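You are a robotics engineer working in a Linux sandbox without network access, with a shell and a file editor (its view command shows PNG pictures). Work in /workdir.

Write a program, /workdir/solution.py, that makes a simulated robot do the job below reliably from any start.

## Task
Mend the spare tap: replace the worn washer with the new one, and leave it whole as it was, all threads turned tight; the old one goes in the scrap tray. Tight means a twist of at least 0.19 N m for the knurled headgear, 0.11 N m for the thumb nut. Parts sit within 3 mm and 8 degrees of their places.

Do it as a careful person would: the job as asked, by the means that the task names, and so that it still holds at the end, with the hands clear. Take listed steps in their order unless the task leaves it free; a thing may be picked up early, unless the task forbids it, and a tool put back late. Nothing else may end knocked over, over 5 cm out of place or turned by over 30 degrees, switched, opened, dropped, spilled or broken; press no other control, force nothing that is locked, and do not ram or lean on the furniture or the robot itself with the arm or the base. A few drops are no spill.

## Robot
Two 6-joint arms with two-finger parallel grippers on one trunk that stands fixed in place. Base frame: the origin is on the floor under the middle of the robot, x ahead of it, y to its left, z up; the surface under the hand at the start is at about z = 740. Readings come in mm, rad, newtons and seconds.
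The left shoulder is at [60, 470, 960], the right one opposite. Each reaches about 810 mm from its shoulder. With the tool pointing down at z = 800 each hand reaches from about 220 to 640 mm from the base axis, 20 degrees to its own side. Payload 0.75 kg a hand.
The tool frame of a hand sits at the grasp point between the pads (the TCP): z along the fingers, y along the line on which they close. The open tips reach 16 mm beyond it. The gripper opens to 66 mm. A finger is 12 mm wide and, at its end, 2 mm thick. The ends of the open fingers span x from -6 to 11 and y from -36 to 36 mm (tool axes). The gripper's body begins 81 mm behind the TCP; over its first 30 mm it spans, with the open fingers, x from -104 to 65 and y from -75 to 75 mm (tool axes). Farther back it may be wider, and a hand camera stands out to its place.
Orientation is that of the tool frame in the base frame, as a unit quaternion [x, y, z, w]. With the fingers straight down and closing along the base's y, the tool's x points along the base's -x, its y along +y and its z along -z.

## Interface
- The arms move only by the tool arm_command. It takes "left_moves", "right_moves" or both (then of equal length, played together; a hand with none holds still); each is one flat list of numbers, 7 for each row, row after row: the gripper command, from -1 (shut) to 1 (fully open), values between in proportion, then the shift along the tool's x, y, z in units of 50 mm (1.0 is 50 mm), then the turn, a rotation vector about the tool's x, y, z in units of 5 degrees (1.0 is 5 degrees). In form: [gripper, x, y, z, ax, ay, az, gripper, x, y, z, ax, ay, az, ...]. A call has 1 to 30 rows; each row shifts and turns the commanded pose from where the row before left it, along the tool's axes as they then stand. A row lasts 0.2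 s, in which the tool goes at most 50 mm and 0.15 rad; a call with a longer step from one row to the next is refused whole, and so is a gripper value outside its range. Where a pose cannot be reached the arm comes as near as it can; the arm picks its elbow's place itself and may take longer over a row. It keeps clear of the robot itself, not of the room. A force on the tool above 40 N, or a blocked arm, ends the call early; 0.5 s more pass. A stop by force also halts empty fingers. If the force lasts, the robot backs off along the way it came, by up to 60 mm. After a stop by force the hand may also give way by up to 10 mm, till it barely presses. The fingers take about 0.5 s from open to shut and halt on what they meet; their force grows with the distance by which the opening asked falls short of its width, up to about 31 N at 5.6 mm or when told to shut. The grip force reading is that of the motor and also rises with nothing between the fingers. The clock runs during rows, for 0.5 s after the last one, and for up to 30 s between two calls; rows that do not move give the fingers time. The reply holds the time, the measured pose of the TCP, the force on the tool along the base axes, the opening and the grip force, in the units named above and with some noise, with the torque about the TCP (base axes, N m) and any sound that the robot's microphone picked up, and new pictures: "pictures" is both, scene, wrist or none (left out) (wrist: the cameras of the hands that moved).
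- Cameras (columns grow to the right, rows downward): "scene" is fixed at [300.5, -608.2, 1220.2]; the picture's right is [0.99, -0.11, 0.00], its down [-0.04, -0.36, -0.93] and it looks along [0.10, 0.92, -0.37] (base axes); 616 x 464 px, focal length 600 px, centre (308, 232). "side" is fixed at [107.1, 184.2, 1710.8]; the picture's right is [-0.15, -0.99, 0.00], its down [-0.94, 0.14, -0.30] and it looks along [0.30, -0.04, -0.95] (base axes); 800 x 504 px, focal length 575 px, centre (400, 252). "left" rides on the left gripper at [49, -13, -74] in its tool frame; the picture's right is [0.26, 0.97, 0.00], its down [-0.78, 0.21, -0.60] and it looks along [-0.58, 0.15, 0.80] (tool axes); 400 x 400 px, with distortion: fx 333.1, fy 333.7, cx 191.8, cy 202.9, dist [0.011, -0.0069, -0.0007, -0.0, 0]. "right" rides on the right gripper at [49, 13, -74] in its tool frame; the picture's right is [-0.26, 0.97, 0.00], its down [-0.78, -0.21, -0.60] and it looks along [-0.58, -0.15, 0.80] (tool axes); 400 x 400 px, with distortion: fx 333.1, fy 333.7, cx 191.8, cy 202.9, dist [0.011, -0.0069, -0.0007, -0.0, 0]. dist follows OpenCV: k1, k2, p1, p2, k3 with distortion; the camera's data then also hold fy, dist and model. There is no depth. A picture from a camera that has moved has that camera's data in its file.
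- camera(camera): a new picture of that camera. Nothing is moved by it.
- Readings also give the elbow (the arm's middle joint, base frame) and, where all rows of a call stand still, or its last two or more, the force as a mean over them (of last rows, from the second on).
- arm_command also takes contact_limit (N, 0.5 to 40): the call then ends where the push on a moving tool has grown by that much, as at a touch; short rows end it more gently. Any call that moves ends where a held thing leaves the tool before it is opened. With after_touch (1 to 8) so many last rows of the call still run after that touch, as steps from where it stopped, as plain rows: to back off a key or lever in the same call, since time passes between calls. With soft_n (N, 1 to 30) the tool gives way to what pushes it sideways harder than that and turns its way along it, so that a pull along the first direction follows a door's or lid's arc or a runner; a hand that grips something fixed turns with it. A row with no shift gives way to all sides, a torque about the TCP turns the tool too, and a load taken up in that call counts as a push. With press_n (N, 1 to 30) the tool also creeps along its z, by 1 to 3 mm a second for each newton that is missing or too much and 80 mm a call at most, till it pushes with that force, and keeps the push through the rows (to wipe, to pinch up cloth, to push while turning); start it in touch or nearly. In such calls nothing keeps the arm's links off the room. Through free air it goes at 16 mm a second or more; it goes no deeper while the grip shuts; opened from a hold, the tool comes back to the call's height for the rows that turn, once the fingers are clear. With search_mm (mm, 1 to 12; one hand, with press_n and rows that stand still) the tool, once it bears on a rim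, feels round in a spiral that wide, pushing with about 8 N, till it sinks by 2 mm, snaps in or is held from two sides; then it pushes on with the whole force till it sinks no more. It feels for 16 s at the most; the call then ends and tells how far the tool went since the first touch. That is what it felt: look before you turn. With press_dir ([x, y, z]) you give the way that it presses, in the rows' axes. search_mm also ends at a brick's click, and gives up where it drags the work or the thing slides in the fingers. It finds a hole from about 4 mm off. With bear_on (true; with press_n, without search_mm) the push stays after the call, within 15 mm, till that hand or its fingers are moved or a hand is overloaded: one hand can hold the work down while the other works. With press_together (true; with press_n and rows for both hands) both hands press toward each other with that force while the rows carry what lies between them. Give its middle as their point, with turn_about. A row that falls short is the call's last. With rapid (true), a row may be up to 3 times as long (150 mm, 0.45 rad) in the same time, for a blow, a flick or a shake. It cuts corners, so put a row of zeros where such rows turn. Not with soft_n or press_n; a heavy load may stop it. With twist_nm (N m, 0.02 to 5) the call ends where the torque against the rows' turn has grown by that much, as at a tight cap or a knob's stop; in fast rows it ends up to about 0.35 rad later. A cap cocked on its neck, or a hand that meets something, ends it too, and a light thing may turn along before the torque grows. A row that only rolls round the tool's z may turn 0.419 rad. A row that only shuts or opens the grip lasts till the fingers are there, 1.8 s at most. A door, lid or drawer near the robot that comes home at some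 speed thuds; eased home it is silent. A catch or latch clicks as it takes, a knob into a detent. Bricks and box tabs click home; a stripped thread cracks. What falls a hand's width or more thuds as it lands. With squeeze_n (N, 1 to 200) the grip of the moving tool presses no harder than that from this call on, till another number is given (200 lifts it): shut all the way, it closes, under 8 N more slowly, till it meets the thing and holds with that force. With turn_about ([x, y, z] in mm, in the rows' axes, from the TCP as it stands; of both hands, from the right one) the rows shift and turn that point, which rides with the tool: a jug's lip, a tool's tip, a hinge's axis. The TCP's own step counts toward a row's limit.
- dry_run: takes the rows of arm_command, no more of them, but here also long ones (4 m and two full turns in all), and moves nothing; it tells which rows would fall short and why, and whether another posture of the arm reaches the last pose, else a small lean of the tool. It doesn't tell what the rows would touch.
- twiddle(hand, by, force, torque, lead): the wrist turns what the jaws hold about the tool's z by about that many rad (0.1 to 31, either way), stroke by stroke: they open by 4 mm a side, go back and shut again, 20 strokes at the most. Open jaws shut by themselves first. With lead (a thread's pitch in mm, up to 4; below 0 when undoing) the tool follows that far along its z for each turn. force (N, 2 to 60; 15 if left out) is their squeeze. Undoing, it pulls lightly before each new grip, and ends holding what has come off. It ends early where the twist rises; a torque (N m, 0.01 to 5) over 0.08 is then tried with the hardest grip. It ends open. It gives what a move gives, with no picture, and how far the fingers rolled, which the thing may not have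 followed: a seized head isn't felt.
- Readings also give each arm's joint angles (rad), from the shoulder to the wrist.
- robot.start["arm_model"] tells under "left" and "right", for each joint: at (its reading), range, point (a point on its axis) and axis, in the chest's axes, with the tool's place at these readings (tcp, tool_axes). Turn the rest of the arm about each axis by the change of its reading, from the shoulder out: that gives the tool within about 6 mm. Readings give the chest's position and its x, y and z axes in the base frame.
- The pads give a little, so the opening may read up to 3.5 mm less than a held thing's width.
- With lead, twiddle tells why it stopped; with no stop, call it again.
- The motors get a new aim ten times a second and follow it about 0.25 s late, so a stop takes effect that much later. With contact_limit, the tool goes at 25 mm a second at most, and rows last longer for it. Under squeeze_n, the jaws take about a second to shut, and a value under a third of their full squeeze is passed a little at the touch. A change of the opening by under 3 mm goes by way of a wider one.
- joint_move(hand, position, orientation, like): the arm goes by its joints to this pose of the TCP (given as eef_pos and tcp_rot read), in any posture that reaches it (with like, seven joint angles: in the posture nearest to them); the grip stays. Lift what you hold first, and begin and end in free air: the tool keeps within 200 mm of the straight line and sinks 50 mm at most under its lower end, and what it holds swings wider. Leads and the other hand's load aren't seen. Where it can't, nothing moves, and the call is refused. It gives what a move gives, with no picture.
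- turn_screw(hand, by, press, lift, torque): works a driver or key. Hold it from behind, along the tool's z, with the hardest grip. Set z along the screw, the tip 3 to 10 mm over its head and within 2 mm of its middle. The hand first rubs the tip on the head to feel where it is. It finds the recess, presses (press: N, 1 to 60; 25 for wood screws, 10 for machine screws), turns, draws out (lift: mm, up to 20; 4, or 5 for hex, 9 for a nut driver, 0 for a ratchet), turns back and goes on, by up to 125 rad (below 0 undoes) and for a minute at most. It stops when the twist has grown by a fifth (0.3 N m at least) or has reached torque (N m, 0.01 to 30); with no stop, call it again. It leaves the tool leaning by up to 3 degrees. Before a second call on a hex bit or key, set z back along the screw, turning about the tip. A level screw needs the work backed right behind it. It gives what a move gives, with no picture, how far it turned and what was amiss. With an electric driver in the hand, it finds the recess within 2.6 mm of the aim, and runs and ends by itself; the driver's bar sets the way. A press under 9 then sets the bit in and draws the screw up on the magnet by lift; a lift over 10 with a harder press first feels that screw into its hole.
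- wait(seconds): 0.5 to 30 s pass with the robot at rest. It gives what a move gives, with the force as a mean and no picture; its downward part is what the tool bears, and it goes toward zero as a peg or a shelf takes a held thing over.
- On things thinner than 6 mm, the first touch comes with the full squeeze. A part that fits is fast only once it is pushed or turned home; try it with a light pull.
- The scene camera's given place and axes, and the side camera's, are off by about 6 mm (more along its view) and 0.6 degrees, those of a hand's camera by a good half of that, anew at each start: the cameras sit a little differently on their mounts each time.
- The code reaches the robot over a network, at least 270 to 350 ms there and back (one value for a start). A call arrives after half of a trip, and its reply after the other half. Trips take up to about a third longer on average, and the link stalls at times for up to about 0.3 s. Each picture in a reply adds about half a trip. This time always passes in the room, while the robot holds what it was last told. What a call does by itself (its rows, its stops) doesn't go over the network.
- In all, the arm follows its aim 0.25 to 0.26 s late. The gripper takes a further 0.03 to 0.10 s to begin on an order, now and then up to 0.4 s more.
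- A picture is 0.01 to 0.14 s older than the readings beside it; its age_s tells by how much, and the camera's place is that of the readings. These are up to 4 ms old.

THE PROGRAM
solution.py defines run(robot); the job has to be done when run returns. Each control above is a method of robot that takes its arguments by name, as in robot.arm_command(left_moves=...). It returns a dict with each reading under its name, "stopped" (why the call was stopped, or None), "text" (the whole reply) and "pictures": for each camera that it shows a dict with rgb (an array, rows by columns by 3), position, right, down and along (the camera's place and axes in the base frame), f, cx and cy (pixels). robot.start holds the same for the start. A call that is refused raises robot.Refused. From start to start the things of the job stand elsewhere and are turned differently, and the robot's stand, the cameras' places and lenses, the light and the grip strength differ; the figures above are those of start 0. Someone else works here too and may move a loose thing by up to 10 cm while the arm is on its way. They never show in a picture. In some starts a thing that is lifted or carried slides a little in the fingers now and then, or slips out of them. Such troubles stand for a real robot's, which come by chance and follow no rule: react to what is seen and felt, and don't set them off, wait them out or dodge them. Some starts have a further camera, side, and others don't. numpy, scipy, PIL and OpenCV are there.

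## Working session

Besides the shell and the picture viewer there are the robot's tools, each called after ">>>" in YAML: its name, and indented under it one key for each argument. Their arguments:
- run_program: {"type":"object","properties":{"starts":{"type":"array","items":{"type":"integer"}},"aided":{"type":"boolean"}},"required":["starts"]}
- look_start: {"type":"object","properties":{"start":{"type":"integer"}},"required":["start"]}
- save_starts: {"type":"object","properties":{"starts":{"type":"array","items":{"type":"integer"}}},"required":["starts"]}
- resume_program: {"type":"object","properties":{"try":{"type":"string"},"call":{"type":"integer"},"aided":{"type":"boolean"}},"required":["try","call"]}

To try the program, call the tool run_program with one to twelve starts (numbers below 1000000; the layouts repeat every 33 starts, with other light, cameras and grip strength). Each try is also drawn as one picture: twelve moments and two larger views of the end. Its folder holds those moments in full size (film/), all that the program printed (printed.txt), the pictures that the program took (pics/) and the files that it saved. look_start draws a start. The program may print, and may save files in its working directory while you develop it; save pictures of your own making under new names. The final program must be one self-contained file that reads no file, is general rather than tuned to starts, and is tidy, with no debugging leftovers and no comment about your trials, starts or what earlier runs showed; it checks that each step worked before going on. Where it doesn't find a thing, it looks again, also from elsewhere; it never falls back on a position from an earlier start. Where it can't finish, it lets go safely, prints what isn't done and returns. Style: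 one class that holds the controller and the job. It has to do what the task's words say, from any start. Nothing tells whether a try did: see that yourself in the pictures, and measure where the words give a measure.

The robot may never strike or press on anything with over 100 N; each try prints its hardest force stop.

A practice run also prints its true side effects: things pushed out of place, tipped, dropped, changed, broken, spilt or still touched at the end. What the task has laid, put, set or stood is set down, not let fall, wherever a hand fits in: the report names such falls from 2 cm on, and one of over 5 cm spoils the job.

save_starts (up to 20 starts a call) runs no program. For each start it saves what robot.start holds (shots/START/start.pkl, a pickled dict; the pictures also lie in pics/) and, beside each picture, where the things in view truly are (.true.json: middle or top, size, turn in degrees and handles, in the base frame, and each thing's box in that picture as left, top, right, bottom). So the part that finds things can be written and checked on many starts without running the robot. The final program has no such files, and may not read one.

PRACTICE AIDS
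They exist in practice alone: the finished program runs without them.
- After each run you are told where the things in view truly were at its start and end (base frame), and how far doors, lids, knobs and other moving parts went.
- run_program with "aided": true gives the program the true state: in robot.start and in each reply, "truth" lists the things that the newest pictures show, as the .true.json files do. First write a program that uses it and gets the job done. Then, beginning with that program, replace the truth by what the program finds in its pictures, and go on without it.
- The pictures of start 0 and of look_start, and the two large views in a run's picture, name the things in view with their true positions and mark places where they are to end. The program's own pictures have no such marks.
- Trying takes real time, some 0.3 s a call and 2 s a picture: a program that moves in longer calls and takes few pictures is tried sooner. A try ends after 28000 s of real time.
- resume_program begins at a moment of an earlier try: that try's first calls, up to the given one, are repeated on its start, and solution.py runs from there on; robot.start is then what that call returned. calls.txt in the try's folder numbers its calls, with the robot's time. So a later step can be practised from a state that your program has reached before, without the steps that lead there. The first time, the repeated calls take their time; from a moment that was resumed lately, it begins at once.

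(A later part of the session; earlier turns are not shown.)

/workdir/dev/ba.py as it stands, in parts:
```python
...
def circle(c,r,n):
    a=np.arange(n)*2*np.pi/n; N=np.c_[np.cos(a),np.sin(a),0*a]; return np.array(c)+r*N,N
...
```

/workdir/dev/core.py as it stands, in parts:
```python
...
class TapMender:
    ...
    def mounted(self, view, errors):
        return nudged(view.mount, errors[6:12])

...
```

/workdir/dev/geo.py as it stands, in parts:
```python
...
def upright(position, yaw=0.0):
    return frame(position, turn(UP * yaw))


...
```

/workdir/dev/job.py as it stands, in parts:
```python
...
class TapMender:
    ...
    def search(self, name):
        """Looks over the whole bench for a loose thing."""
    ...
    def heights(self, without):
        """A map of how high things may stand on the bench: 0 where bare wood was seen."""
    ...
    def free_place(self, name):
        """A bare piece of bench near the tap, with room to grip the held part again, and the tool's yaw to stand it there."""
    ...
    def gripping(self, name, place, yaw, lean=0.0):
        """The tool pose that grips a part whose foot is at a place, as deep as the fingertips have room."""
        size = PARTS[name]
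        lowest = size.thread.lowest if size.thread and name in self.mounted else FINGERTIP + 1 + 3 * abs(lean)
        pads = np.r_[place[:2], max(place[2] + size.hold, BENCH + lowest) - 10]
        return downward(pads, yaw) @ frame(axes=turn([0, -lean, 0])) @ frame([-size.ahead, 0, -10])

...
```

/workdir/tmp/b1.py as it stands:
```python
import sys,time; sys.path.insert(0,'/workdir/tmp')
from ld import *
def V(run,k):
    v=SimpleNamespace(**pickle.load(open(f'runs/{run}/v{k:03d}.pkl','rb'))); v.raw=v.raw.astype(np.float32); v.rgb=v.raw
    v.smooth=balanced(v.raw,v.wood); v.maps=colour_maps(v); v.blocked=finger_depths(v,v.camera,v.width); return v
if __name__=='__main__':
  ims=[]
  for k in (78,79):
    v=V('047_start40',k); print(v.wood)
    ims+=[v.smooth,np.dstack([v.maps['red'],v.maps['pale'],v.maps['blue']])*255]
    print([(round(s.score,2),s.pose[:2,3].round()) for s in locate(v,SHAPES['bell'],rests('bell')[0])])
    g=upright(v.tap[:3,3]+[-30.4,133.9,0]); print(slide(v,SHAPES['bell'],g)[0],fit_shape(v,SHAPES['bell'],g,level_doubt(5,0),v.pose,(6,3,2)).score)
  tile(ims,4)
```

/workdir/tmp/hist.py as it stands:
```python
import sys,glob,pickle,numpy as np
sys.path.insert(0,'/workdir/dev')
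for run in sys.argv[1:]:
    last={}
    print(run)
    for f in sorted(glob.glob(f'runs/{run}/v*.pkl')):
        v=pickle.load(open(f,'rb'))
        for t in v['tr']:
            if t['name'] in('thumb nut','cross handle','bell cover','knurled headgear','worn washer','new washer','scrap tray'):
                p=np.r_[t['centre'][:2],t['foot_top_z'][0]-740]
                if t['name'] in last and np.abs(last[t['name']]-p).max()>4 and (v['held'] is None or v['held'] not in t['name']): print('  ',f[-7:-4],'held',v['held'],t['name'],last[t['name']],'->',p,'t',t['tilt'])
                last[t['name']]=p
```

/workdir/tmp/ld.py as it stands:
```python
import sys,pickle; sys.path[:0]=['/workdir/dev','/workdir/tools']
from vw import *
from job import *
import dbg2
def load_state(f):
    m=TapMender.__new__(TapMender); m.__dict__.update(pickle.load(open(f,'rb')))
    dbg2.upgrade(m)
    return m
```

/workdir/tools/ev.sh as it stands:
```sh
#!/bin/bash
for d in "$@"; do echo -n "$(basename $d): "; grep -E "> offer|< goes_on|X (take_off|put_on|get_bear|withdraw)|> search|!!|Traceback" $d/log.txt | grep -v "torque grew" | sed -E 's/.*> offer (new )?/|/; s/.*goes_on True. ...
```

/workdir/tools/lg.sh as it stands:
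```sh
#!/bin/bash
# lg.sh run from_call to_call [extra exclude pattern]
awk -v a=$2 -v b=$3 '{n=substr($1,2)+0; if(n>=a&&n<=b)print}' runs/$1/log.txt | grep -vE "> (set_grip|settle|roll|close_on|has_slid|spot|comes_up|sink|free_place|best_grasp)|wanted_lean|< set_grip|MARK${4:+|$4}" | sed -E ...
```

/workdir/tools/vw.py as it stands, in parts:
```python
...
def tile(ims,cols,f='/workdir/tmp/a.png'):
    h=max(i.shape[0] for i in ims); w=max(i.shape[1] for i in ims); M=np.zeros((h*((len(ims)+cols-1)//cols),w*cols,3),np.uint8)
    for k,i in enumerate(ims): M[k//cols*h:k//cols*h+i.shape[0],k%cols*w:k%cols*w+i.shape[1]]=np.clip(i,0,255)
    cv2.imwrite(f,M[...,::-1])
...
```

>>> run_program:
  starts: [54,56,57,58,59,60,61,64,66,67,68,69]
  aided: true

```text
start 54: the program ran to its end; ended at 1170 s after 560 calls; force stops 0; side effects: none; picture: runs/052_start54/film.png
truly, at the start (base frame, mm): new washer middle [409.0, -33.0, 759.0], turned 21.0 degrees; bell cover middle [386.0, 100.0, 838.0], turned -90.0 degrees; cross handle middle [386.0, 100.0, 870.0], turned -90.0 degrees; thumb nut middle [386.0, 100.0, 885.0], turned -90.0 degrees; scrap top [441.0, 265.0, 744.0], turned -88.0 degrees; scrap tray middle [441.0, 265.0, 753.0], turned -88.0 degrees; red tin middle [341.0, -235.0, 763.0], turned 0.0 degrees; tap leaflet middle [662.0, 83.0, 873.0], turned -86.0 degrees; yellow tin middle [521.0, -235.0, 763.0], turned 0.0 degrees
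truly, at the end (base frame, mm): new washer middle [387.0, 100.0, 817.0], turned 28.0 degrees; bell cover middle [386.0, 99.0, 838.0], turned 26.0 degrees; cross handle middle [386.0, 100.0, 870.0], turned -82.0 degrees; thumb nut middle [386.0, 100.0, 885.0], turned 68.0 degrees; worn washer middle [443.0, 264.0, 763.0], turned -69.0 degrees; scrap top [441.0, 265.0, 744.0], turned -88.0 degrees; scrap tray middle [441.0, 265.0, 753.0], turned -88.0 degrees; long spoon middle [284.0, -451.0, 757.0], turned -90.0 degrees; spoon rest middle [284.0, -448.0, 748.0], turned -90.0 degrees; rice rack middle [381.0, -375.0, 755.0], turned -90.0 degrees; divider middle [391.0, -541.0, 755.0], turned -30.0 degrees; red tin middle [341.0, -235.0, 763.0], turned 0.0 degrees; tiffin frame middle [496.0, -450.0, 820.0], turned -90.0 degrees
Setback: the bell needs a better grip.
The tap is mended.
calls 560 looks 69 clock 1169.8

start 56: the program ran to its end; ended at 1109 s after 517 calls; force stops 0; side effects: none; picture: runs/052_start56/film.png
truly, at the start (base frame, mm): new washer middle [329.0, 55.0, 759.0], turned 132.0 degrees; bell cover middle [336.0, 150.0, 838.0], turned -90.0 degrees; cross handle middle [336.0, 150.0, 870.0], turned -90.0 degrees; thumb nut middle [336.0, 150.0, 885.0], turned -90.0 degrees; scrap top [391.0, 315.0, 744.0], turned -88.0 degrees; red tin middle [291.0, -185.0, 763.0], turned 0.0 degrees; yellow tin middle [471.0, -185.0, 763.0], turned 0.0 degrees; tap leaflet middle [599.0, 142.0, 873.0], turned -84.0 degrees; scrap tray middle [391.0, 315.0, 753.0], turned -88.0 degrees; rice rack middle [331.0, -325.0, 755.0], turned -90.0 degrees
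truly, at the end (base frame, mm): new washer middle [336.0, 150.0, 817.0], turned -176.0 degrees; bell cover middle [337.0, 149.0, 838.0], turned -90.0 degrees; cross handle middle [336.0, 150.0, 870.0], turned -86.0 degrees; thumb nut middle [336.0, 150.0, 885.0], turned 43.0 degrees; worn washer middle [391.0, 314.0, 763.0], turned -51.0 degrees; scrap top [391.0, 315.0, 744.0], turned -88.0 degrees; scrap tray middle [391.0, 315.0, 753.0], turned -88.0 degrees; long spoon middle [234.0, -401.0, 757.0], turned -90.0 degrees; spoon rest middle [234.0, -398.0, 748.0], turned -90.0 degrees; divider middle [341.0, -491.0, 755.0], turned -30.0 degrees; rice rack middle [331.0, -325.0, 755.0], turned -90.0 degrees; tiffin frame middle [446.0, -400.0, 820.0], turned -90.0 degrees; tap leaflet middle [599.0, 142.0, 873.0], turned -84.0 degrees; red tin middle [291.0, -185.0, 763.0], turned 0.0 degrees
The tap is mended.
calls 517 looks 60 clock 1108.8

start 57: the program ran to its end; ended at 1103 s after 516 calls; force stops 0; side effects: none; picture: runs/052_start57/film.png
truly, at the start (base frame, mm): new washer middle [348.0, -13.0, 759.0], turned 124.0 degrees; bell cover middle [336.0, 100.0, 838.0], turned -90.0 degrees; cross handle middle [336.0, 100.0, 870.0], turned -90.0 degrees; thumb nut middle [336.0, 100.0, 885.0], turned -90.0 degrees; scrap top [391.0, 265.0, 744.0], turned -88.0 degrees; red tin middle [291.0, -235.0, 763.0], turned 0.0 degrees; yellow tin middle [471.0, -235.0, 763.0], turned 0.0 degrees; scrap tray middle [391.0, 265.0, 753.0], turned -88.0 degrees
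truly, at the end (base frame, mm): new washer middle [336.0, 100.0, 817.0], turned 131.0 degrees; bell cover middle [337.0, 100.0, 838.0], turned 106.0 degrees; cross handle middle [336.0, 100.0, 870.0], turned -82.0 degrees; thumb nut middle [336.0, 100.0, 885.0], turned 62.0 degrees; scrap top [392.0, 265.0, 744.0], turned -88.0 degrees; scrap tray middle [392.0, 265.0, 753.0], turned -88.0 degrees; long spoon middle [234.0, -451.0, 757.0], turned -90.0 degrees; rice rack middle [331.0, -375.0, 755.0], turned -90.0 degrees; divider middle [341.0, -541.0, 755.0], turned -30.0 degrees; red tin middle [291.0, -235.0, 763.0], turned 0.0 degrees; tiffin frame middle [446.0, -450.0, 820.0], turned -90.0 degrees; tap leaflet middle [631.0, 124.0, 873.0], turned -93.0 degrees; yellow tin middle [471.0, -235.0, 763.0], turned 0.0 degrees
The tap is mended.
calls 516 looks 60 clock 1103.0

start 58: the program ran to its end; ended at 1103 s after 518 calls; force stops 0; side effects: none; picture: runs/052_start58/film.png
truly, at the start (base frame, mm): new washer middle [446.0, -31.0, 759.0], turned 81.0 degrees; bell cover middle [336.0, 100.0, 838.0], turned -90.0 degrees; cross handle middle [336.0, 100.0, 870.0], turned -90.0 degrees; thumb nut middle [336.0, 100.0, 885.0], turned -90.0 degrees; scrap top [391.0, 265.0, 744.0], turned -88.0 degrees; red tin middle [291.0, -235.0, 763.0], turned 0.0 degrees; tap leaflet middle [623.0, 76.0, 873.0], turned -92.0 degrees; yellow tin middle [471.0, -235.0, 763.0], turned 0.0 degrees; scrap tray middle [391.0, 265.0, 753.0], turned -88.0 degrees
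truly, at the end (base frame, mm): new washer middle [337.0, 99.0, 817.0], turned 80.0 degrees; bell cover middle [337.0, 99.0, 838.0], turned -87.0 degrees; cross handle middle [336.0, 100.0, 870.0], turned -83.0 degrees; thumb nut middle [336.0, 100.0, 885.0], turned 62.0 degrees; worn washer middle [390.0, 264.0, 763.0], turned -69.0 degrees; scrap top [392.0, 265.0, 744.0], turned -88.0 degrees; scrap tray middle [392.0, 265.0, 753.0], turned -88.0 degrees; rice rack middle [331.0, -375.0, 755.0], turned -90.0 degrees; divider middle [341.0, -541.0, 755.0], turned -30.0 degrees; red tin middle [291.0, -235.0, 763.0], turned 0.0 degrees; tiffin frame middle [446.0, -450.0, 820.0], turned -90.0 degrees; tap leaflet middle [623.0, 76.0, 873.0], turned -92.0 degrees; yellow tin middle [471.0, -235.0, 763.0], turned 0.0 degrees
The tap is mended.
calls 518 looks 60 clock 1103.0

start 59: the program ran to its end; ended at 1186 s after 554 calls; force stops 0; side effects: none; picture: runs/052_start59/film.png
truly, at the start (base frame, mm): new washer middle [243.0, 37.0, 759.0], turned 97.0 degrees; bell cover middle [336.0, 200.0, 838.0], turned -90.0 degrees; cross handle middle [336.0, 200.0, 870.0], turned -90.0 degrees; thumb nut middle [336.0, 200.0, 885.0], turned -90.0 degrees; scrap top [391.0, 365.0, 744.0], turned -88.0 degrees; divider middle [341.0, -441.0, 755.0], turned -30.0 degrees; tiffin frame middle [446.0, -350.0, 820.0], turned -90.0 degrees; sauce cup middle [511.0, -475.0, 754.0], turned -90.0 degrees; long spoon middle [234.0, -351.0, 757.0], turned -90.0 degrees; spoon rest middle [234.0, -348.0, 748.0], turned -90.0 degrees; rice rack middle [331.0, -275.0, 755.0], turned -90.0 degrees; tiffin leaflet middle [685.0, -350.0, 873.0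], turned -90.0 degrees; scrap tray middle [391.0, 365.0, 753.0], turned -88.0 degrees; yellow tin middle [471.0, -135.0, 763.0], turned 0.0 degrees; red tin middle [291.0, -135.0, 763.0], turned 0.0 degrees
truly, at the end (base frame, mm): new washer middle [336.0, 200.0, 817.0], turned 58.0 degrees; bell cover middle [337.0, 199.0, 838.0], turned -78.0 degrees; cross handle middle [336.0, 200.0, 870.0], turned -173.0 degrees; thumb nut middle [336.0, 200.0, 885.0], turned 54.0 degrees; worn washer middle [392.0, 365.0, 763.0], turned -63.0 degrees; scrap top [391.0, 365.0, 744.0], turned -88.0 degrees; scrap tray middle [391.0, 365.0, 753.0], turned -88.0 degrees; long spoon middle [234.0, -351.0, 757.0], turned -90.0 degrees; divider middle [341.0, -441.0, 755.0], turned -30.0 degrees; spoon rest middle [234.0, -348.0, 748.0], turned -90.0 degrees; tap leaflet middle [625.0, 199.0, 873.0], turned -77.0 degrees; rice rack middle [331.0, -275.0, 755.0], turned -90.0 degrees; tiffin frame middle [446.0, -350.0, 820.0], turned -90.0 degrees; red tin middle [291.0, -135.0, 763.0], turned 0.0 degrees; sauce cup middle [511.0, -475.0, 754.0], turned -90.0 degrees
Setback: the bell needs a better grip.
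The tap is mended.
calls 554 looks 69 clock 1185.7

start 60: the program ran to its end; ended at 1127 s after 507 calls; force stops 0; side effects: none; picture: runs/052_start60/film.png
truly, at the start (base frame, mm): new washer middle [370.0, 232.0, 759.0], turned 18.0 degrees; bell cover middle [336.0, 100.0, 838.0], turned -90.0 degrees; cross handle middle [336.0, 100.0, 870.0], turned -90.0 degrees; thumb nut middle [336.0, 100.0, 885.0], turned -90.0 degrees; scrap top [306.0, -60.0, 744.0], turned 146.0 degrees; scrap tray middle [306.0, -60.0, 753.0], turned 146.0 degrees; red tin middle [291.0, -235.0, 763.0], turned 0.0 degrees; yellow tin middle [471.0, -235.0, 763.0], turned 0.0 degrees; tap leaflet middle [636.0, 104.0, 873.0], turned -102.0 degrees
truly, at the end (base frame, mm): new washer middle [335.0, 100.0, 817.0], turned 3.0 degrees; bell cover middle [337.0, 99.0, 838.0], turned -89.0 degrees; cross handle middle [336.0, 100.0, 870.0], turned -85.0 degrees; thumb nut middle [336.0, 100.0, 885.0], turned 61.0 degrees; worn washer middle [306.0, -60.0, 763.0], turned -117.0 degrees; scrap top [307.0, -62.0, 744.0], turned 146.0 degrees; long spoon middle [234.0, -451.0, 757.0], turned -90.0 degrees; spoon rest middle [234.0, -448.0, 748.0], turned -90.0 degrees; rice rack middle [331.0, -375.0, 755.0], turned -90.0 degrees; red tin middle [291.0, -235.0, 763.0], turned 0.0 degrees; divider middle [341.0, -541.0, 755.0], turned -30.0 degrees; tiffin frame middle [446.0, -450.0, 820.0], turned -90.0 degrees; tap leaflet middle [636.0, 104.0, 873.0], turned -102.0 degrees; yellow tin middle [471.0, -235.0, 763.0], turned 0.0 degrees
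The tap is mended.
calls 507 looks 60 clock 1127.0

start 61: the program ran to its end; ended at 1132 s after 521 calls; force stops 0; side effects: none; picture: runs/052_start61/film.png
truly, at the start (base frame, mm): new washer middle [234.0, -61.0, 759.0], turned -117.0 degrees; bell cover middle [336.0, 100.0, 838.0], turned -90.0 degrees; cross handle middle [336.0, 100.0, 870.0], turned -90.0 degrees; thumb nut middle [336.0, 100.0, 885.0], turned -90.0 degrees; scrap top [391.0, 265.0, 744.0], turned -88.0 degrees; scrap tray middle [391.0, 265.0, 753.0], turned -88.0 degrees; red tin middle [291.0, -235.0, 763.0], turned 0.0 degrees; tap leaflet middle [628.0, 54.0, 873.0], turned -93.0 degrees; yellow tin middle [471.0, -235.0, 763.0], turned 0.0 degrees
truly, at the end (base frame, mm): new washer middle [336.0, 100.0, 817.0], turned -8.0 degrees; bell cover middle [336.0, 99.0, 838.0], turned -89.0 degrees; cross handle middle [336.0, 100.0, 870.0], turned -83.0 degrees; thumb nut middle [336.0, 100.0, 885.0], turned 59.0 degrees; worn washer middle [392.0, 264.0, 763.0], turned -69.0 degrees; scrap top [391.0, 265.0, 744.0], turned -88.0 degrees; scrap tray middle [391.0, 265.0, 753.0], turned -88.0 degrees; long spoon middle [234.0, -451.0, 757.0], turned -90.0 degrees; spoon rest middle [234.0, -448.0, 748.0], turned -90.0 degrees; rice rack middle [331.0, -375.0, 755.0], turned -90.0 degrees; divider middle [341.0, -541.0, 755.0], turned -30.0 degrees; red tin middle [291.0, -235.0, 763.0], turned 0.0 degrees; tiffin frame middle [446.0, -450.0, 820.0], turned -90.0 degrees; yellow tin middle [471.0, -235.0, 763.0], turned 0.0 degrees
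The tap is mended.
calls 521 looks 60 clock 1131.8

start 64: the program ran to its end; ended at 1554 s after 754 calls; force stops 0; side effects: none; picture: runs/052_start64/film.png
truly, at the start (base frame, mm): new washer middle [422.0, -42.0, 759.0], turned 52.0 degrees; bell cover middle [336.0, 100.0, 838.0], turned -90.0 degrees; cross handle middle [336.0, 100.0, 870.0], turned -90.0 degrees; thumb nut middle [336.0, 100.0, 885.0], turned -90.0 degrees; scrap top [391.0, 265.0, 744.0], turned -88.0 degrees; tap leaflet middle [590.0, 105.0, 873.0], turned -85.0 degrees; red tin middle [291.0, -235.0, 763.0], turned 0.0 degrees; scrap tray middle [391.0, 265.0, 753.0], turned -88.0 degrees; yellow tin middle [471.0, -235.0, 763.0], turned 0.0 degrees; rice rack middle [331.0, -375.0, 755.0], turned -90.0 degrees
truly, at the end (base frame, mm): new washer middle [336.0, 100.0, 817.0], turned -67.0 degrees; bell cover middle [336.0, 100.0, 838.0], turned -89.0 degrees; cross handle middle [292.0, 227.0, 746.0], turned 119.0 degrees; knurled headgear middle [336.0, 100.0, 848.0], turned -90.0 degrees; thumb nut middle [323.0, -30.0, 748.0], turned -77.0 degrees; worn washer middle [393.0, 263.0, 763.0], turned -114.0 degrees; scrap top [392.0, 264.0, 744.0], turned -88.0 degrees; scrap tray middle [392.0, 264.0, 753.0], turned -88.0 degrees; long spoon middle [234.0, -451.0, 757.0], turned -90.0 degrees; spoon rest middle [234.0, -448.0, 748.0], turned -90.0 degrees; rice rack middle [331.0, -375.0, 755.0], turned -90.0 degrees; divider middle [341.0, -541.0, 755.0], turned -30.0 degrees; red tin middle [291.0, -235.0, 763.0], turned 0.0 degrees; tiffin frame middle [446.0, -450.0, 820.0], turned -90.0 degrees; tap leaflet middle [590.0, 105.0, 873.0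], turned -85.0 degrees; yellow tin middle [471.0, -235.0, 763.0], turned 0.0 degrees
Setback: the new washer needs a better grip.
Setback: the handle needs a better grip.
Setback: the handle needs a better grip.
Setback: the handle needs a better grip.
Setback: the handle needs a better grip.
Setback: the handle needs a better grip.
Setback: the handle needs a better grip.
Setback: the handle needs a better grip.
Setback: the handle needs a better grip.
Stopped because a step keeps failing. Not done: fitting the handle, fitting the nut.
calls 754 looks 134 clock 1553.6

start 66: the program ran to its end; ended at 1104 s after 505 calls; force stops 0; side effects: none; picture: runs/052_start66/film.png
truly, at the start (base frame, mm): new washer middle [319.0, 147.0, 759.0], turned -176.0 degrees; bell cover middle [436.0, 100.0, 838.0], turned -90.0 degrees; cross handle middle [436.0, 100.0, 870.0], turned -90.0 degrees; thumb nut middle [436.0, 100.0, 885.0], turned -90.0 degrees; scrap top [491.0, 265.0, 744.0], turned -88.0 degrees; red tin middle [391.0, -235.0, 763.0], turned 0.0 degrees; scrap tray middle [491.0, 265.0, 753.0], turned -88.0 degrees; yellow tin middle [571.0, -235.0, 763.0], turned 0.0 degrees
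truly, at the end (base frame, mm): new washer middle [436.0, 100.0, 817.0], turned -168.0 degrees; bell cover middle [437.0, 100.0, 838.0], turned -90.0 degrees; cross handle middle [436.0, 100.0, 870.0], turned -175.0 degrees; thumb nut middle [436.0, 100.0, 885.0], turned 70.0 degrees; worn washer middle [493.0, 264.0, 763.0], turned -79.0 degrees; scrap top [491.0, 265.0, 744.0], turned -88.0 degrees; scrap tray middle [491.0, 265.0, 753.0], turned -88.0 degrees; long spoon middle [334.0, -451.0, 757.0], turned -90.0 degrees; spoon rest middle [334.0, -448.0, 748.0], turned -90.0 degrees; rice rack middle [431.0, -375.0, 755.0], turned -90.0 degrees; red tin middle [391.0, -235.0, 763.0], turned 0.0 degrees; divider middle [441.0, -541.0, 755.0], turned -30.0 degrees; tiffin frame middle [546.0, -450.0, 820.0], turned -90.0 degrees
The tap is mended.
calls 505 looks 60 clock 1103.6

start 67: the program ran to its end; ended at 1105 s after 517 calls; force stops 0; side effects: none; picture: runs/052_start67/film.png
truly, at the start (base frame, mm): new washer middle [454.0, 12.0, 759.0], turned 89.0 degrees; bell cover middle [336.0, 100.0, 838.0], turned -90.0 degrees; cross handle middle [336.0, 100.0, 870.0], turned -90.0 degrees; thumb nut middle [336.0, 100.0, 885.0], turned -90.0 degrees; scrap top [391.0, 265.0, 744.0], turned -88.0 degrees; red tin middle [291.0, -235.0, 763.0], turned 0.0 degrees; yellow tin middle [471.0, -235.0, 763.0], turned 0.0 degrees; tap leaflet middle [633.0, 81.0, 873.0], turned -101.0 degrees; scrap tray middle [391.0, 265.0, 753.0], turned -88.0 degrees; rice rack middle [331.0, -375.0, 755.0], turned -90.0 degrees
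truly, at the end (base frame, mm): new washer middle [337.0, 100.0, 817.0], turned 131.0 degrees; bell cover middle [337.0, 99.0, 838.0], turned -88.0 degrees; cross handle middle [336.0, 100.0, 870.0], turned -85.0 degrees; thumb nut middle [336.0, 100.0, 885.0], turned 62.0 degrees; worn washer middle [391.0, 265.0, 763.0], turned -68.0 degrees; scrap top [391.0, 265.0, 744.0], turned -88.0 degrees; scrap tray middle [391.0, 265.0, 753.0], turned -88.0 degrees; long spoon middle [234.0, -451.0, 757.0], turned -90.0 degrees; spoon rest middle [234.0, -448.0, 748.0], turned -90.0 degrees; rice rack middle [331.0, -375.0, 755.0], turned -90.0 degrees; divider middle [341.0, -541.0, 755.0], turned -30.0 degrees; red tin middle [291.0, -235.0, 763.0], turned 0.0 degrees; tiffin frame middle [446.0, -450.0, 820.0], turned -90.0 degrees; tap leaflet middle [633.0, 81.0, 873.0], turned -101.0 degrees; yellow tin middle [471.0, -235.0, 763.0], turned 0.0 degrees
The tap is mended.
calls 517 looks 60 clock 1104.8

start 68: the program ran to its end; ended at 1113 s after 510 calls; force stops 0; side effects: none; picture: runs/052_start68/film.png
truly, at the start (base frame, mm): new washer middle [243.0, 176.0, 759.0], turned 13.0 degrees; bell cover middle [336.0, 100.0, 838.0], turned -90.0 degrees; cross handle middle [336.0, 100.0, 870.0], turned -90.0 degrees; thumb nut middle [336.0, 100.0, 885.0], turned -90.0 degrees; scrap top [391.0, 265.0, 744.0], turned -88.0 degrees; tiffin frame middle [446.0, -450.0, 820.0], turned -90.0 degrees; divider middle [341.0, -541.0, 755.0], turned -30.0 degrees; rice rack middle [331.0, -375.0, 755.0], turned -90.0 degrees; long spoon middle [234.0, -451.0, 757.0], turned -90.0 degrees; sauce cup middle [511.0, -575.0, 754.0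], turned -90.0 degrees; tiffin leaflet middle [685.0, -450.0, 873.0], turned -90.0 degrees; yellow tin middle [471.0, -235.0, 763.0], turned 0.0 degrees; red tin middle [291.0, -235.0, 763.0], turned 0.0 degrees; scrap tray middle [391.0, 265.0, 753.0], turned -88.0 degrees
truly, at the end (base frame, mm): new washer middle [336.0, 99.0, 817.0], turned -42.0 degrees; bell cover middle [337.0, 100.0, 838.0], turned -89.0 degrees; cross handle middle [336.0, 100.0, 870.0], turned -88.0 degrees; thumb nut middle [336.0, 100.0, 885.0], turned 59.0 degrees; worn washer middle [393.0, 263.0, 763.0], turned -69.0 degrees; scrap top [392.0, 265.0, 744.0], turned -88.0 degrees; scrap tray middle [392.0, 265.0, 753.0], turned -88.0 degrees; long spoon middle [234.0, -451.0, 757.0], turned -90.0 degrees; spoon rest middle [234.0, -448.0, 748.0], turned -90.0 degrees; rice rack middle [331.0, -375.0, 755.0], turned -90.0 degrees; divider middle [341.0, -541.0, 755.0], turned -30.0 degrees; red tin middle [291.0, -235.0, 763.0], turned 0.0 degrees; tiffin frame middle [446.0, -450.0, 820.0], turned -90.0 degrees; yellow tin middle [471.0, -235.0, 763.0], turned 0.0 degrees
The tap is mended.
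calls 510 looks 60 clock 1112.5

start 69: the program ran to its end; ended at 1076 s after 504 calls; force stops 0; side effects: none; picture: runs/052_start69/film.png
truly, at the start (base frame, mm): new washer middle [255.0, -15.0, 759.0], turned -128.0 degrees; bell cover middle [336.0, 100.0, 838.0], turned -90.0 degrees; cross handle middle [336.0, 100.0, 870.0], turned -90.0 degrees; thumb nut middle [336.0, 100.0, 885.0], turned -90.0 degrees; scrap top [391.0, 265.0, 744.0], turned -88.0 degrees; red tin middle [291.0, -235.0, 763.0], turned 0.0 degrees; yellow tin middle [471.0, -235.0, 763.0], turned 0.0 degrees; scrap tray middle [391.0, 265.0, 753.0], turned -88.0 degrees; tap leaflet middle [663.0, 68.0, 873.0], turned -88.0 degrees; rice rack middle [331.0, -375.0, 755.0], turned -90.0 degrees
truly, at the end (base frame, mm): new washer middle [337.0, 100.0, 817.0], turned -158.0 degrees; bell cover middle [337.0, 100.0, 838.0], turned -88.0 degrees; cross handle middle [336.0, 100.0, 870.0], turned -86.0 degrees; thumb nut middle [336.0, 100.0, 885.0], turned 155.0 degrees; worn washer middle [390.0, 265.0, 763.0], turned -68.0 degrees; scrap top [391.0, 265.0, 744.0], turned -88.0 degrees; scrap tray middle [391.0, 265.0, 753.0], turned -88.0 degrees; long spoon middle [234.0, -451.0, 757.0], turned -90.0 degrees; spoon rest middle [234.0, -448.0, 748.0], turned -90.0 degrees; rice rack middle [331.0, -375.0, 755.0], turned -90.0 degrees; divider middle [341.0, -541.0, 755.0], turned -30.0 degrees; red tin middle [291.0, -235.0, 763.0], turned 0.0 degrees; tiffin frame middle [446.0, -450.0, 820.0], turned -90.0 degrees; yellow tin middle [471.0, -235.0, 763.0], turned 0.0 degrees
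The tap is mended.
calls 504 looks 60 clock 1075.5
```

```bash
cd /workdir; tools/ev.sh runs/052*
```

```text
052_start54: |washer T |headgear T search@349(bell) X@366(the bell needs a better grip) |bell T |handle T |nut T calls 560 looks 69 clock 1169.8
052_start56: |washer T |headgear T |bell T |handle T |nut T calls 517 looks 60 clock 1108.8
052_start57: |washer T |headgear T |bell T |handle T |nut T calls 516 looks 60 clock 1103.0
052_start58: |washer T |headgear T |bell T |handle T |nut T calls 518 looks 60 clock 1103.0
052_start59: |washer T |headgear T search@344(bell) X@362(the bell needs a better grip) |bell T |handle T |nut T calls 554 looks 69 clock 1185.7
052_start60: |washer T |headgear T |bell T |handle T |nut T calls 507 looks 60 clock 1127.0
052_start61: |washer T |headgear T |bell T |handle T |nut T calls 521 looks 60 clock 1131.8
052_start64: search@225(new washer) X@245(the new washer needs a better grip) |washer T |headgear T |bell T X@437(the handle needs a better grip) X@480(the handle needs a better grip) X@522(the handle needs a better grip) X@564(the handle needs a better grip) X@611(the handle needs a better grip) X@650(the handle needs a better grip) X@694(the handle needs a better grip) X@735(the handle needs a better grip) calls 754 looks 134 clock 1553.6
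052_start66: |washer T |headgear T |bell T |handle T |nut T calls 505 looks 60 clock 1103.6
052_start67: |washer T |headgear T |bell T |handle T |nut T calls 517 looks 60 clock 1104.8
052_start68: |washer T |headgear T |bell T |handle T |nut T calls 510 looks 60 clock 1112.5
052_start69: |washer T |headgear T |bell T |handle T |nut T calls 504 looks 60 clock 1075.5
```

```bash
cd /workdir; F="trim|look_at_load|move|back_off|recover|> stand|> approach|> fetch|regrip|roll|> stayed|square_yaw|< approach"; python tmp/hist.py 052_start64 052_start54 052_start59; tools/lg.sh 052_start64 88 125 "$F" | cut -c1-130 | head -40; echo ...; tools/lg.sh 052_start64 418 484 "$F" | cut -c1-130 | head -50
```

```text
052_start64
   019 held None thumb nut [349.  36. 166.] -> [323. -30.   0.] t 0
   021 held None cross handle [349.  34. 181.] -> [324. -32.  16.] t 0
   023 held None bell cover [209. 291. 171.] -> [299. 304.   0.] t 0
   026 held worn washer knurled headgear [277. 109. 148.] -> [307. 194.   0.] t 0
   027 held None worn washer [303. 289. 131.] -> [393. 263.   4.] t 0
   028 held None new washer [422. -42.   0.] -> [ 383. -122.    0.] t 0
   037 held None new washer [326. 251. 129.] -> [260. 239.   0.] t 0
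   042 held None new washer [335. 102.  95.] -> [336.  99.  58.] t 0
   048 held None knurled headgear [335. 102. 117.] -> [336. 100.  70.] t 0
   054 held None bell cover [337. 100. 130.] -> [336. 100.  78.] t 0
   065 held None cross handle [361.  38. 177.] -> [324. -32.  16.] t 0
   075 held None cross handle [359.  37. 177.] -> [323. -32.  16.] t 0
   085 held None cross handle [359.  37. 179.] -> [324. -34.  16.] t 0
   095 held None cross handle [361.  37. 175.] -> [322. -33.  16.] t 0
   105 held None cross handle [360.  37. 180.] -> [324. -32.  16.] t 0
   115 held None cross handle [363.  35. 176.] -> [324. -33.  16.] t 0
   125 held None cross handle [362.  37. 179.] -> [323. -33.  16.] t 0
052_start54
   019 held None thumb nut [312. 115. 167.] -> [331. 204.   0.] t 0
   021 held None cross handle [309. 116. 182.] -> [331. 203.  16.] t 0
   023 held None bell cover [254. 253. 170.] -> [335. 294.   0.] t 0
   025 held None knurled headgear [360.  61. 145.] -> [308.  15.   0.] t 0
   027 held None worn washer [362. 215. 130.] -> [443. 264.   4.] t 0
   033 held None new washer [384. 100. 101.] -> [387.  99.  58.] t 0
   039 held None knurled headgear [384. 100. 118.] -> [386. 100.  70.] t 0
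   040 held None bell cover [335. 294.   0.] -> [261. 235.   0.] t 0
   049 held None bell cover [243. 259. 166.] -> [334. 295.   0.] t 0
   054 held None bell cover [387. 101. 127.] -> [386.  99.  78.] t 0
   063 held None cross handle [386. 100. 166.] -> [386. 100. 124.] t 0
   069 held None thumb nut [387. 101. 167.] -> [386. 100. 137.] t 0
052_start59
   019 held None thumb nut [348. 139. 166.] -> [305.  92.   0.] t 0
   021 held None cross handle [350. 141. 179.] -> [307.  93.  16.] t 0
   023 held None bell cover [390. 151. 167.] -> [383.  86.   0.] t 0
   025 held None knurled headgear [351.  56. 145.] -> [314.   1.   0.] t 0
   027 held None worn washer [324. 301. 132.] -> [392. 365.   4.] t 0
   033 held None new washer [334. 202. 100.] -> [337. 200.  58.] t 0
   039 held None knurled headgear [333. 198. 120.] -> [336. 200.  70.] t 0
   040 held None bell cover [383.  86.   0.] -> [365.   3.   0.] t 0
   049 held None bell cover [282.  80. 168.] -> [382.  87.   0.] t 0
   054 held None bell cover [334. 201. 129.] -> [337. 199.  78.] t 0
   063 held None cross handle [336. 200. 168.] -> [336. 200. 124.] t 0
   069 held None thumb nut [335. 196. 170.] -> [336. 200. 137.] t 0
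 [100.03, 79.78, 59.92],
91 < sink 3.09 
93 > take_off handle
93 > take_from_tap handle
93 > inspect handle
96 look 19 handle [0. 0.] z124.0 y-90.0 t0
96 > recentre view19
96 < recentre tap [324.98 92.79]
96 < inspect {pose=<[0. 0.23 124.84] y-1 l[0. -0.]> score=0.93 rise=0.84} 
96 > reach_for handle 124 -1.58
103 < close_on in_hand [2.34 0.14 2.14] tilt [-0.01 0.06] part <[0. -0. 124.] y-1 l[0. -0.]> w 56.2 
103 > draw_out
106 > set_aside
106 > look_past [310.47 -35.56 756.5] -1.11
109 look 20 nut [-16.7 -129.6] z0.0 y-77.0 t0 | handle [11.1 -66.3] z181.0 y-63.0 t0
109 < look_past view20 
109 < spot {pose=<[-14.38 -129.46 -0.] y0 l[0. -0.]> score=0.80} 
109 < stayed True 
111 > let_down [310.59 -36.67 756.5] -1.11
114 < sink 0.46 
116 > take_off bell
116 > take_from_tap bell
116 > inspect bell
119 look 21 bell [0. 0.] z78.0 y-90.0 t0
119 > recentre view21
119 < recentre tap [325.06 92.82]
119 < inspect {pose=<[-0.04 0.18 78.94] y0 l[-0. 0.]> score=0.85 rise=0.94} 
119 > reach_for bell 78 -0.96
...
421 look 57 handle [-15.6 -131.6] z16.0 y-63.0 t0
422 < best_grasp <[-13.26 -131.98 19.87] y-64 l[4.41 -8.92]> 
426 look 58 handle [-15.6 -131.6] z16.0 y-63.0 t0
426 < spot {pose=<[-13.72 -130.52 16.5] y26 l[0. -0.]> score=0.94} 
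426 < stayed True 
430 look 59 handle [-15.6 -131.6] z16.0 y-63.0 t0
434 < close_on in_hand [2.66 0.75 3.09] tilt [-9.01 -0.55] part <[-13.7 -129.94 16.5] y26 l[0. -0.]> w 57.4 
435 look 60 handle [-15.7 -132.6] z16.0 y-63.0 t0
437 look 61 handle [-16.6 -131.6] z35.0 y-63.0 t0
437 X put_on the handle needs a better grip
438 look 62 handle [-16.6 -131.6] z35.0 y-63.0 t0
439 look 63 handle [-16.6 -131.6] z36.0 y-63.0 t0
440 > put_on handle
440 > set_aside
440 > look_past [310.59 -36.67 756.5] -1.37
442 look 64 nut [-16.6 -129.6] z0.0 y-77.0 t0 | handle [23.3 -62.7] z177.0 y-78.0 t3
442 < look_past view64 
442 < spot {pose=<[-14.24 -129.96 -0.] y-0 l[0. -0.]> score=0.82} 
442 < stayed True 
444 > let_down [310.99 -36.87 756.5] -1.37
449 < sink 2.03 
455 look 65 nut [-16.6 -129.6] z0.0 y-77.0 t0
458 look 66 nut [-16.6 -129.6] z0.0 y-77.0 t0
462 look 67 nut [-16.6 -129.6] z0.0 y-77.0 t0
463 < best_grasp <[-13.13 -131.26 19.87] y-78 l[2.07 -9.73]> 
467 look 68 handle [-15.6 -131.6] z16.0 y-78.0 t0
467 < spot {pose=<[-13.42 -130.71 16.5] y12 l[0. -0.]> score=0.94} 
467 < stayed True 
472 look 69 handle [-15.6 -131.6] z16.0 y-78.0 t0
477 < close_on in_hand [0.05 0.39 2.56] tilt [-9.23 -0.54] part <[-13.7 -129.76 16.5] y12 l[0. -0.]> w 57.0 
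478 look 70 handle [-15.6 -130.6] z16.0 y-78.0 t0
480 look 71 handle [-16.6 -128.6] z38.0 y-77.0 t1
480 X put_on the handle needs a better grip
481 look 72 handle [-16.6 -128.6] z38.0 y-77.0 t1
482 look 73 handle [-16.6 -128.6] z38.0 y-77.0 t1
483 > put_on handle
483 > set_aside
483 > look_past [310.99 -36.87 756.5] -1.37
```

```bash
cd /workdir && F="trim|look_at_load|move|back_off|recover|> stand|> approach|> fetch|regrip|roll|> stayed|square_yaw|< approach"; tools/lg.sh 052_start54 343 385 "$F" | cut -c1-130 | head -32; echo; tools/lg.sh 052_start59 338 363 "$F" | cut -c1-130 | head -22; echo; tools/lg.sh 052_start64 218 246 "$F" | cut -c1-130 | head -22
```

```text
345 look 39 headgear [0. 0.] z70.0 y-81.0 t0
345 > recentre view39
345 < recentre tap [379.43 93.86]
345 < inspect {pose=<[-0.26 -0.39 69.92] y0 l[-0. -0.]> score=0.45 rise=-0.08} 
345 > put_on bell
346 < best_grasp <[-46.87 194.05 20.] y-34 l[0. 0.]> 
349 look 40 bell [-122.5 137.3] z0.0 y-65.0 t0
349 < spot {pose=<[132.97 199.9 -0.] y-0 l[0. 0.]> score=0.00} 
349 > search bell
352 look 41 bell [-122.5 137.3] z0.0 y-65.0 t0
352 < spot {pose=<[-124.28 135.87 -0.] y-0 l[-0. 0.]> score=0.86} 
352 < stayed False 
352 < best_grasp <[-124.51 135.9 20.2] y174 l[-9.9 1.03]> 
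356 look 42 bell [-122.5 137.3] z0.0 y-65.0 t0
356 < spot {pose=<[-123.83 136.62 -0.] y-0 l[-0. -0.]> score=0.63} 
356 < stayed True 
362 look 43 bell [-122.5 137.3] z0.0 y-65.0 t0
363 < close_on in_hand [4.99 -0.31 20.06] tilt [-10.1 -0.02] part <[-123.7 136.53 -0.] y0 l[-0. 0.]> w 46.9 
364 look 44 bell [-123.5 136.3] z0.0 y-65.0 t0
366 look 45 bell [-123.6 135.3] z25.0 y-65.0 t0
366 X put_on the bell needs a better grip
367 look 46 bell [-123.6 135.3] z25.0 y-65.0 t0
368 look 47 bell [-123.6 135.3] z25.0 y-65.0 t0
369 > put_on bell
369 > set_aside
369 < free_place (array([330., 290., 740.]), np.float64(-0.5885600357316433)) 
369 > look_past [330. 290. 740.] -0.59
372 look 48 bell [-140.1 161.6] z166.0 y87.0 t4
372 < look_past view48 
374 > let_down [330. 290. 740.] -0.59
378 < sink 2.03 
381 < best_grasp <[-45.63 196.49 20.] y11 l[0. 0.]> 

340 look 39 headgear [0. 0.] z70.0 y-83.0 t0
340 > recentre view39
340 < recentre tap [343.29 203.63]
340 < inspect {pose=<[-0.05 -0.29 69.84] y0 l[-0. -0.]> score=0.44 rise=-0.16} 
340 > put_on bell
341 < best_grasp <[49.03 -115.52 20.] y-49 l[0. 0.]> 
344 look 40 bell [32.9 -196.4] z0.0 y-89.0 t0
344 < spot {pose=<[252.58 -149.81 -0.] y-0 l[-0. -0.]> score=0.50} 
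344 > search bell
347 look 41 bell [32.9 -196.4] z0.0 y-89.0 t0
347 < spot {pose=<[31.83 -194.81 -0.] y-0 l[0. -0.]> score=0.90} 
347 < stayed False 
347 < best_grasp <[31.96 -195.01 20.2] y-56 l[5.61 -8.22]> 
350 look 42 bell [32.9 -196.4] z0.0 y-89.0 t0
350 < spot {pose=<[29.82 -198.05 -0.] y-0 l[-0. -0.]> score=0.94} 
350 < stayed True 
355 look 43 bell [32.9 -196.4] z0.0 y-89.0 t0
359 < close_on in_hand [3.14 0.14 18.66] tilt [-10.31 -0.26] part <[29.48 -198.48 -0.] y-0 l[0. -0.]> w 46.6 
360 look 44 bell [31.9 -196.4] z0.0 y-89.0 t0
362 look 45 bell [31.9 -195.4] z21.0 y-89.0 t0
362 X put_on the bell needs a better grip
363 look 46 bell [31.9 -195.4] z21.0 y-89.0 t0

221 look 27 tray [60.4 162.4] z0.0 y-88.0 t0
221 > put_on new washer
222 < best_grasp <[82.95 -144.32 40.25] y-56 l[10.89 -16.29]> 
225 look 28 new washer [40.9 -223.2] z0.0 y40.0 t0
225 < spot {pose=<[83.54 -145.21 -0.] y-0 l[-0. 0.]> score=0.00} 
225 > search new washer
228 look 29 new washer [40.9 -223.2] z0.0 y40.0 t0
228 < spot {pose=<[42.72 -224.9 -0.] y0 l[-0. 0.]> score=0.90} 
228 < stayed False 
228 < best_grasp <[40.66 -220.88 39.27] y-63 l[16.79 -32.78]> 
231 look 30 new washer [40.9 -223.2] z0.0 y40.0 t0
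231 < spot {pose=<[44.92 -220.6 -0.] y-0 l[-0. 0.]> score=0.89} 
231 < stayed True 
237 look 31 new washer [40.9 -223.2] z0.0 y40.0 t0
242 < close_on in_hand [20.88 0.05 30.86] tilt [-36.63 0.13] part <[44.71 -220.92 0.] y0 l[-0. 0.]> w 10.6 
243 look 32 new washer [40.9 -223.2] z0.0 y40.0 t0
245 look 33 new washer [40. -222.2] z17.0 y40.0 t1
245 X put_on the new washer needs a better grip
246 look 34 new washer [40. -222.2] z17.0 y40.0 t1
```

```bash
cd /workdir && python tmp/hist.py $(ls runs | grep -E "^(04[0-4]|052)") 2>/dev/null | grep -E "^0|( 0\.\]| 16\.\]| 4\.\]) ->" | grep -B1 "^  " | grep -v "^--" | cut -c1-90; cat > tmp/c3.py <<'EOF'
import sys,time,glob,re; sys.path.insert(0,'/workdir/tmp')
from b1 import *
run=sys.argv[1]
n=re.search(r"MARK take_off \('nut',\) (\d+)",open(f'runs/{run}/log.txt').read())[1]
m=load_state(f'runs/{run}/state_{n}.pkl')
m.mounted.remove('nut'); m.held='nut'; m.in_hand=np.linalg.inv(m.gripping('nut',np.r_[0,0,800.],0))@upright([0,0,800])
f=m.roomiest
def g(*a):
    r=f(*a); print(r[1][:2,3].round(),round(r[0]),end=' | '); return r
m.roomiest=g
t=time.time(); p,y=m.free_place('nut'); print(p,np.degrees(y),time.time()-t)
h=m.heights('nut'); im=cv2.resize((h.clip(0,120)*2).astype(np.uint8),None,fx=4,fy=4,interpolation=cv2.INTER_NEAREST)
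im=np.dstack([im]*3)
def px(q): return (int((q[0]-100)/5*4),int((q[1]+400)/5*4))
cv2.circle(im,px(p),5,(0,255,0),-1)
tile([im],1)
EOF
python tmp/c3.py 052_start64
```

```text
040_start38
   026 held None cross handle [284. 206.  16.] -> [251. 238.   0.] t 0
040_start39
   058 held None thumb nut [388. 206.   0.] -> [391. 199.   0.] t 0
052_start54
   040 held None bell cover [335. 294.   0.] -> [261. 235.   0.] t 0
052_start59
   040 held None bell cover [383.  86.   0.] -> [365.   3.   0.] t 0
052_start64
   028 held None new washer [422. -42.   0.] -> [ 383. -122.    0.] t 0
[270. 200.] 65 | [270. 200.] 126 | [275. 225.] 55 | [275. 225.] 97 | [275. 250.] 60 | [275. 250.] 94 | [255. 170.] 173 | [255. 170.] 326 | [295. 190.] 113 | [295. 190.] 217 | [250.  35.] 241 | [250.  35.] 450 | [250. 215.] 94 | [250. 215.] 187 | [285. 275.] 45 | [285. 275.] 73 | [250. 240.] 95 | [250. 240.] 187 | [260.  10.] 169 | [260.  10.] 308 | [290. 300.] 26 | [290. 300.] 51 | [255. 265.] 98 | [255. 265.] 183 | [275. -10.] 94 | [275. -10.] 134 | [290.  10.] 149 | [290.  10.] 280 | [250. -15.] 107 | [250. -15.] 204 | [300. -15.] 99 | [300. -15.] 197 | [270. -35.] 64 | [270. -35.] 124 | [295. -40.] 3 | [295. -40.] 6 | [320. -30.] 0 | [320. -30.] 0 | [270. -60.] 64 | [270. -60.] 119 | [290. 300. 740.] -66.4734349603899 1.1449060440063477
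```

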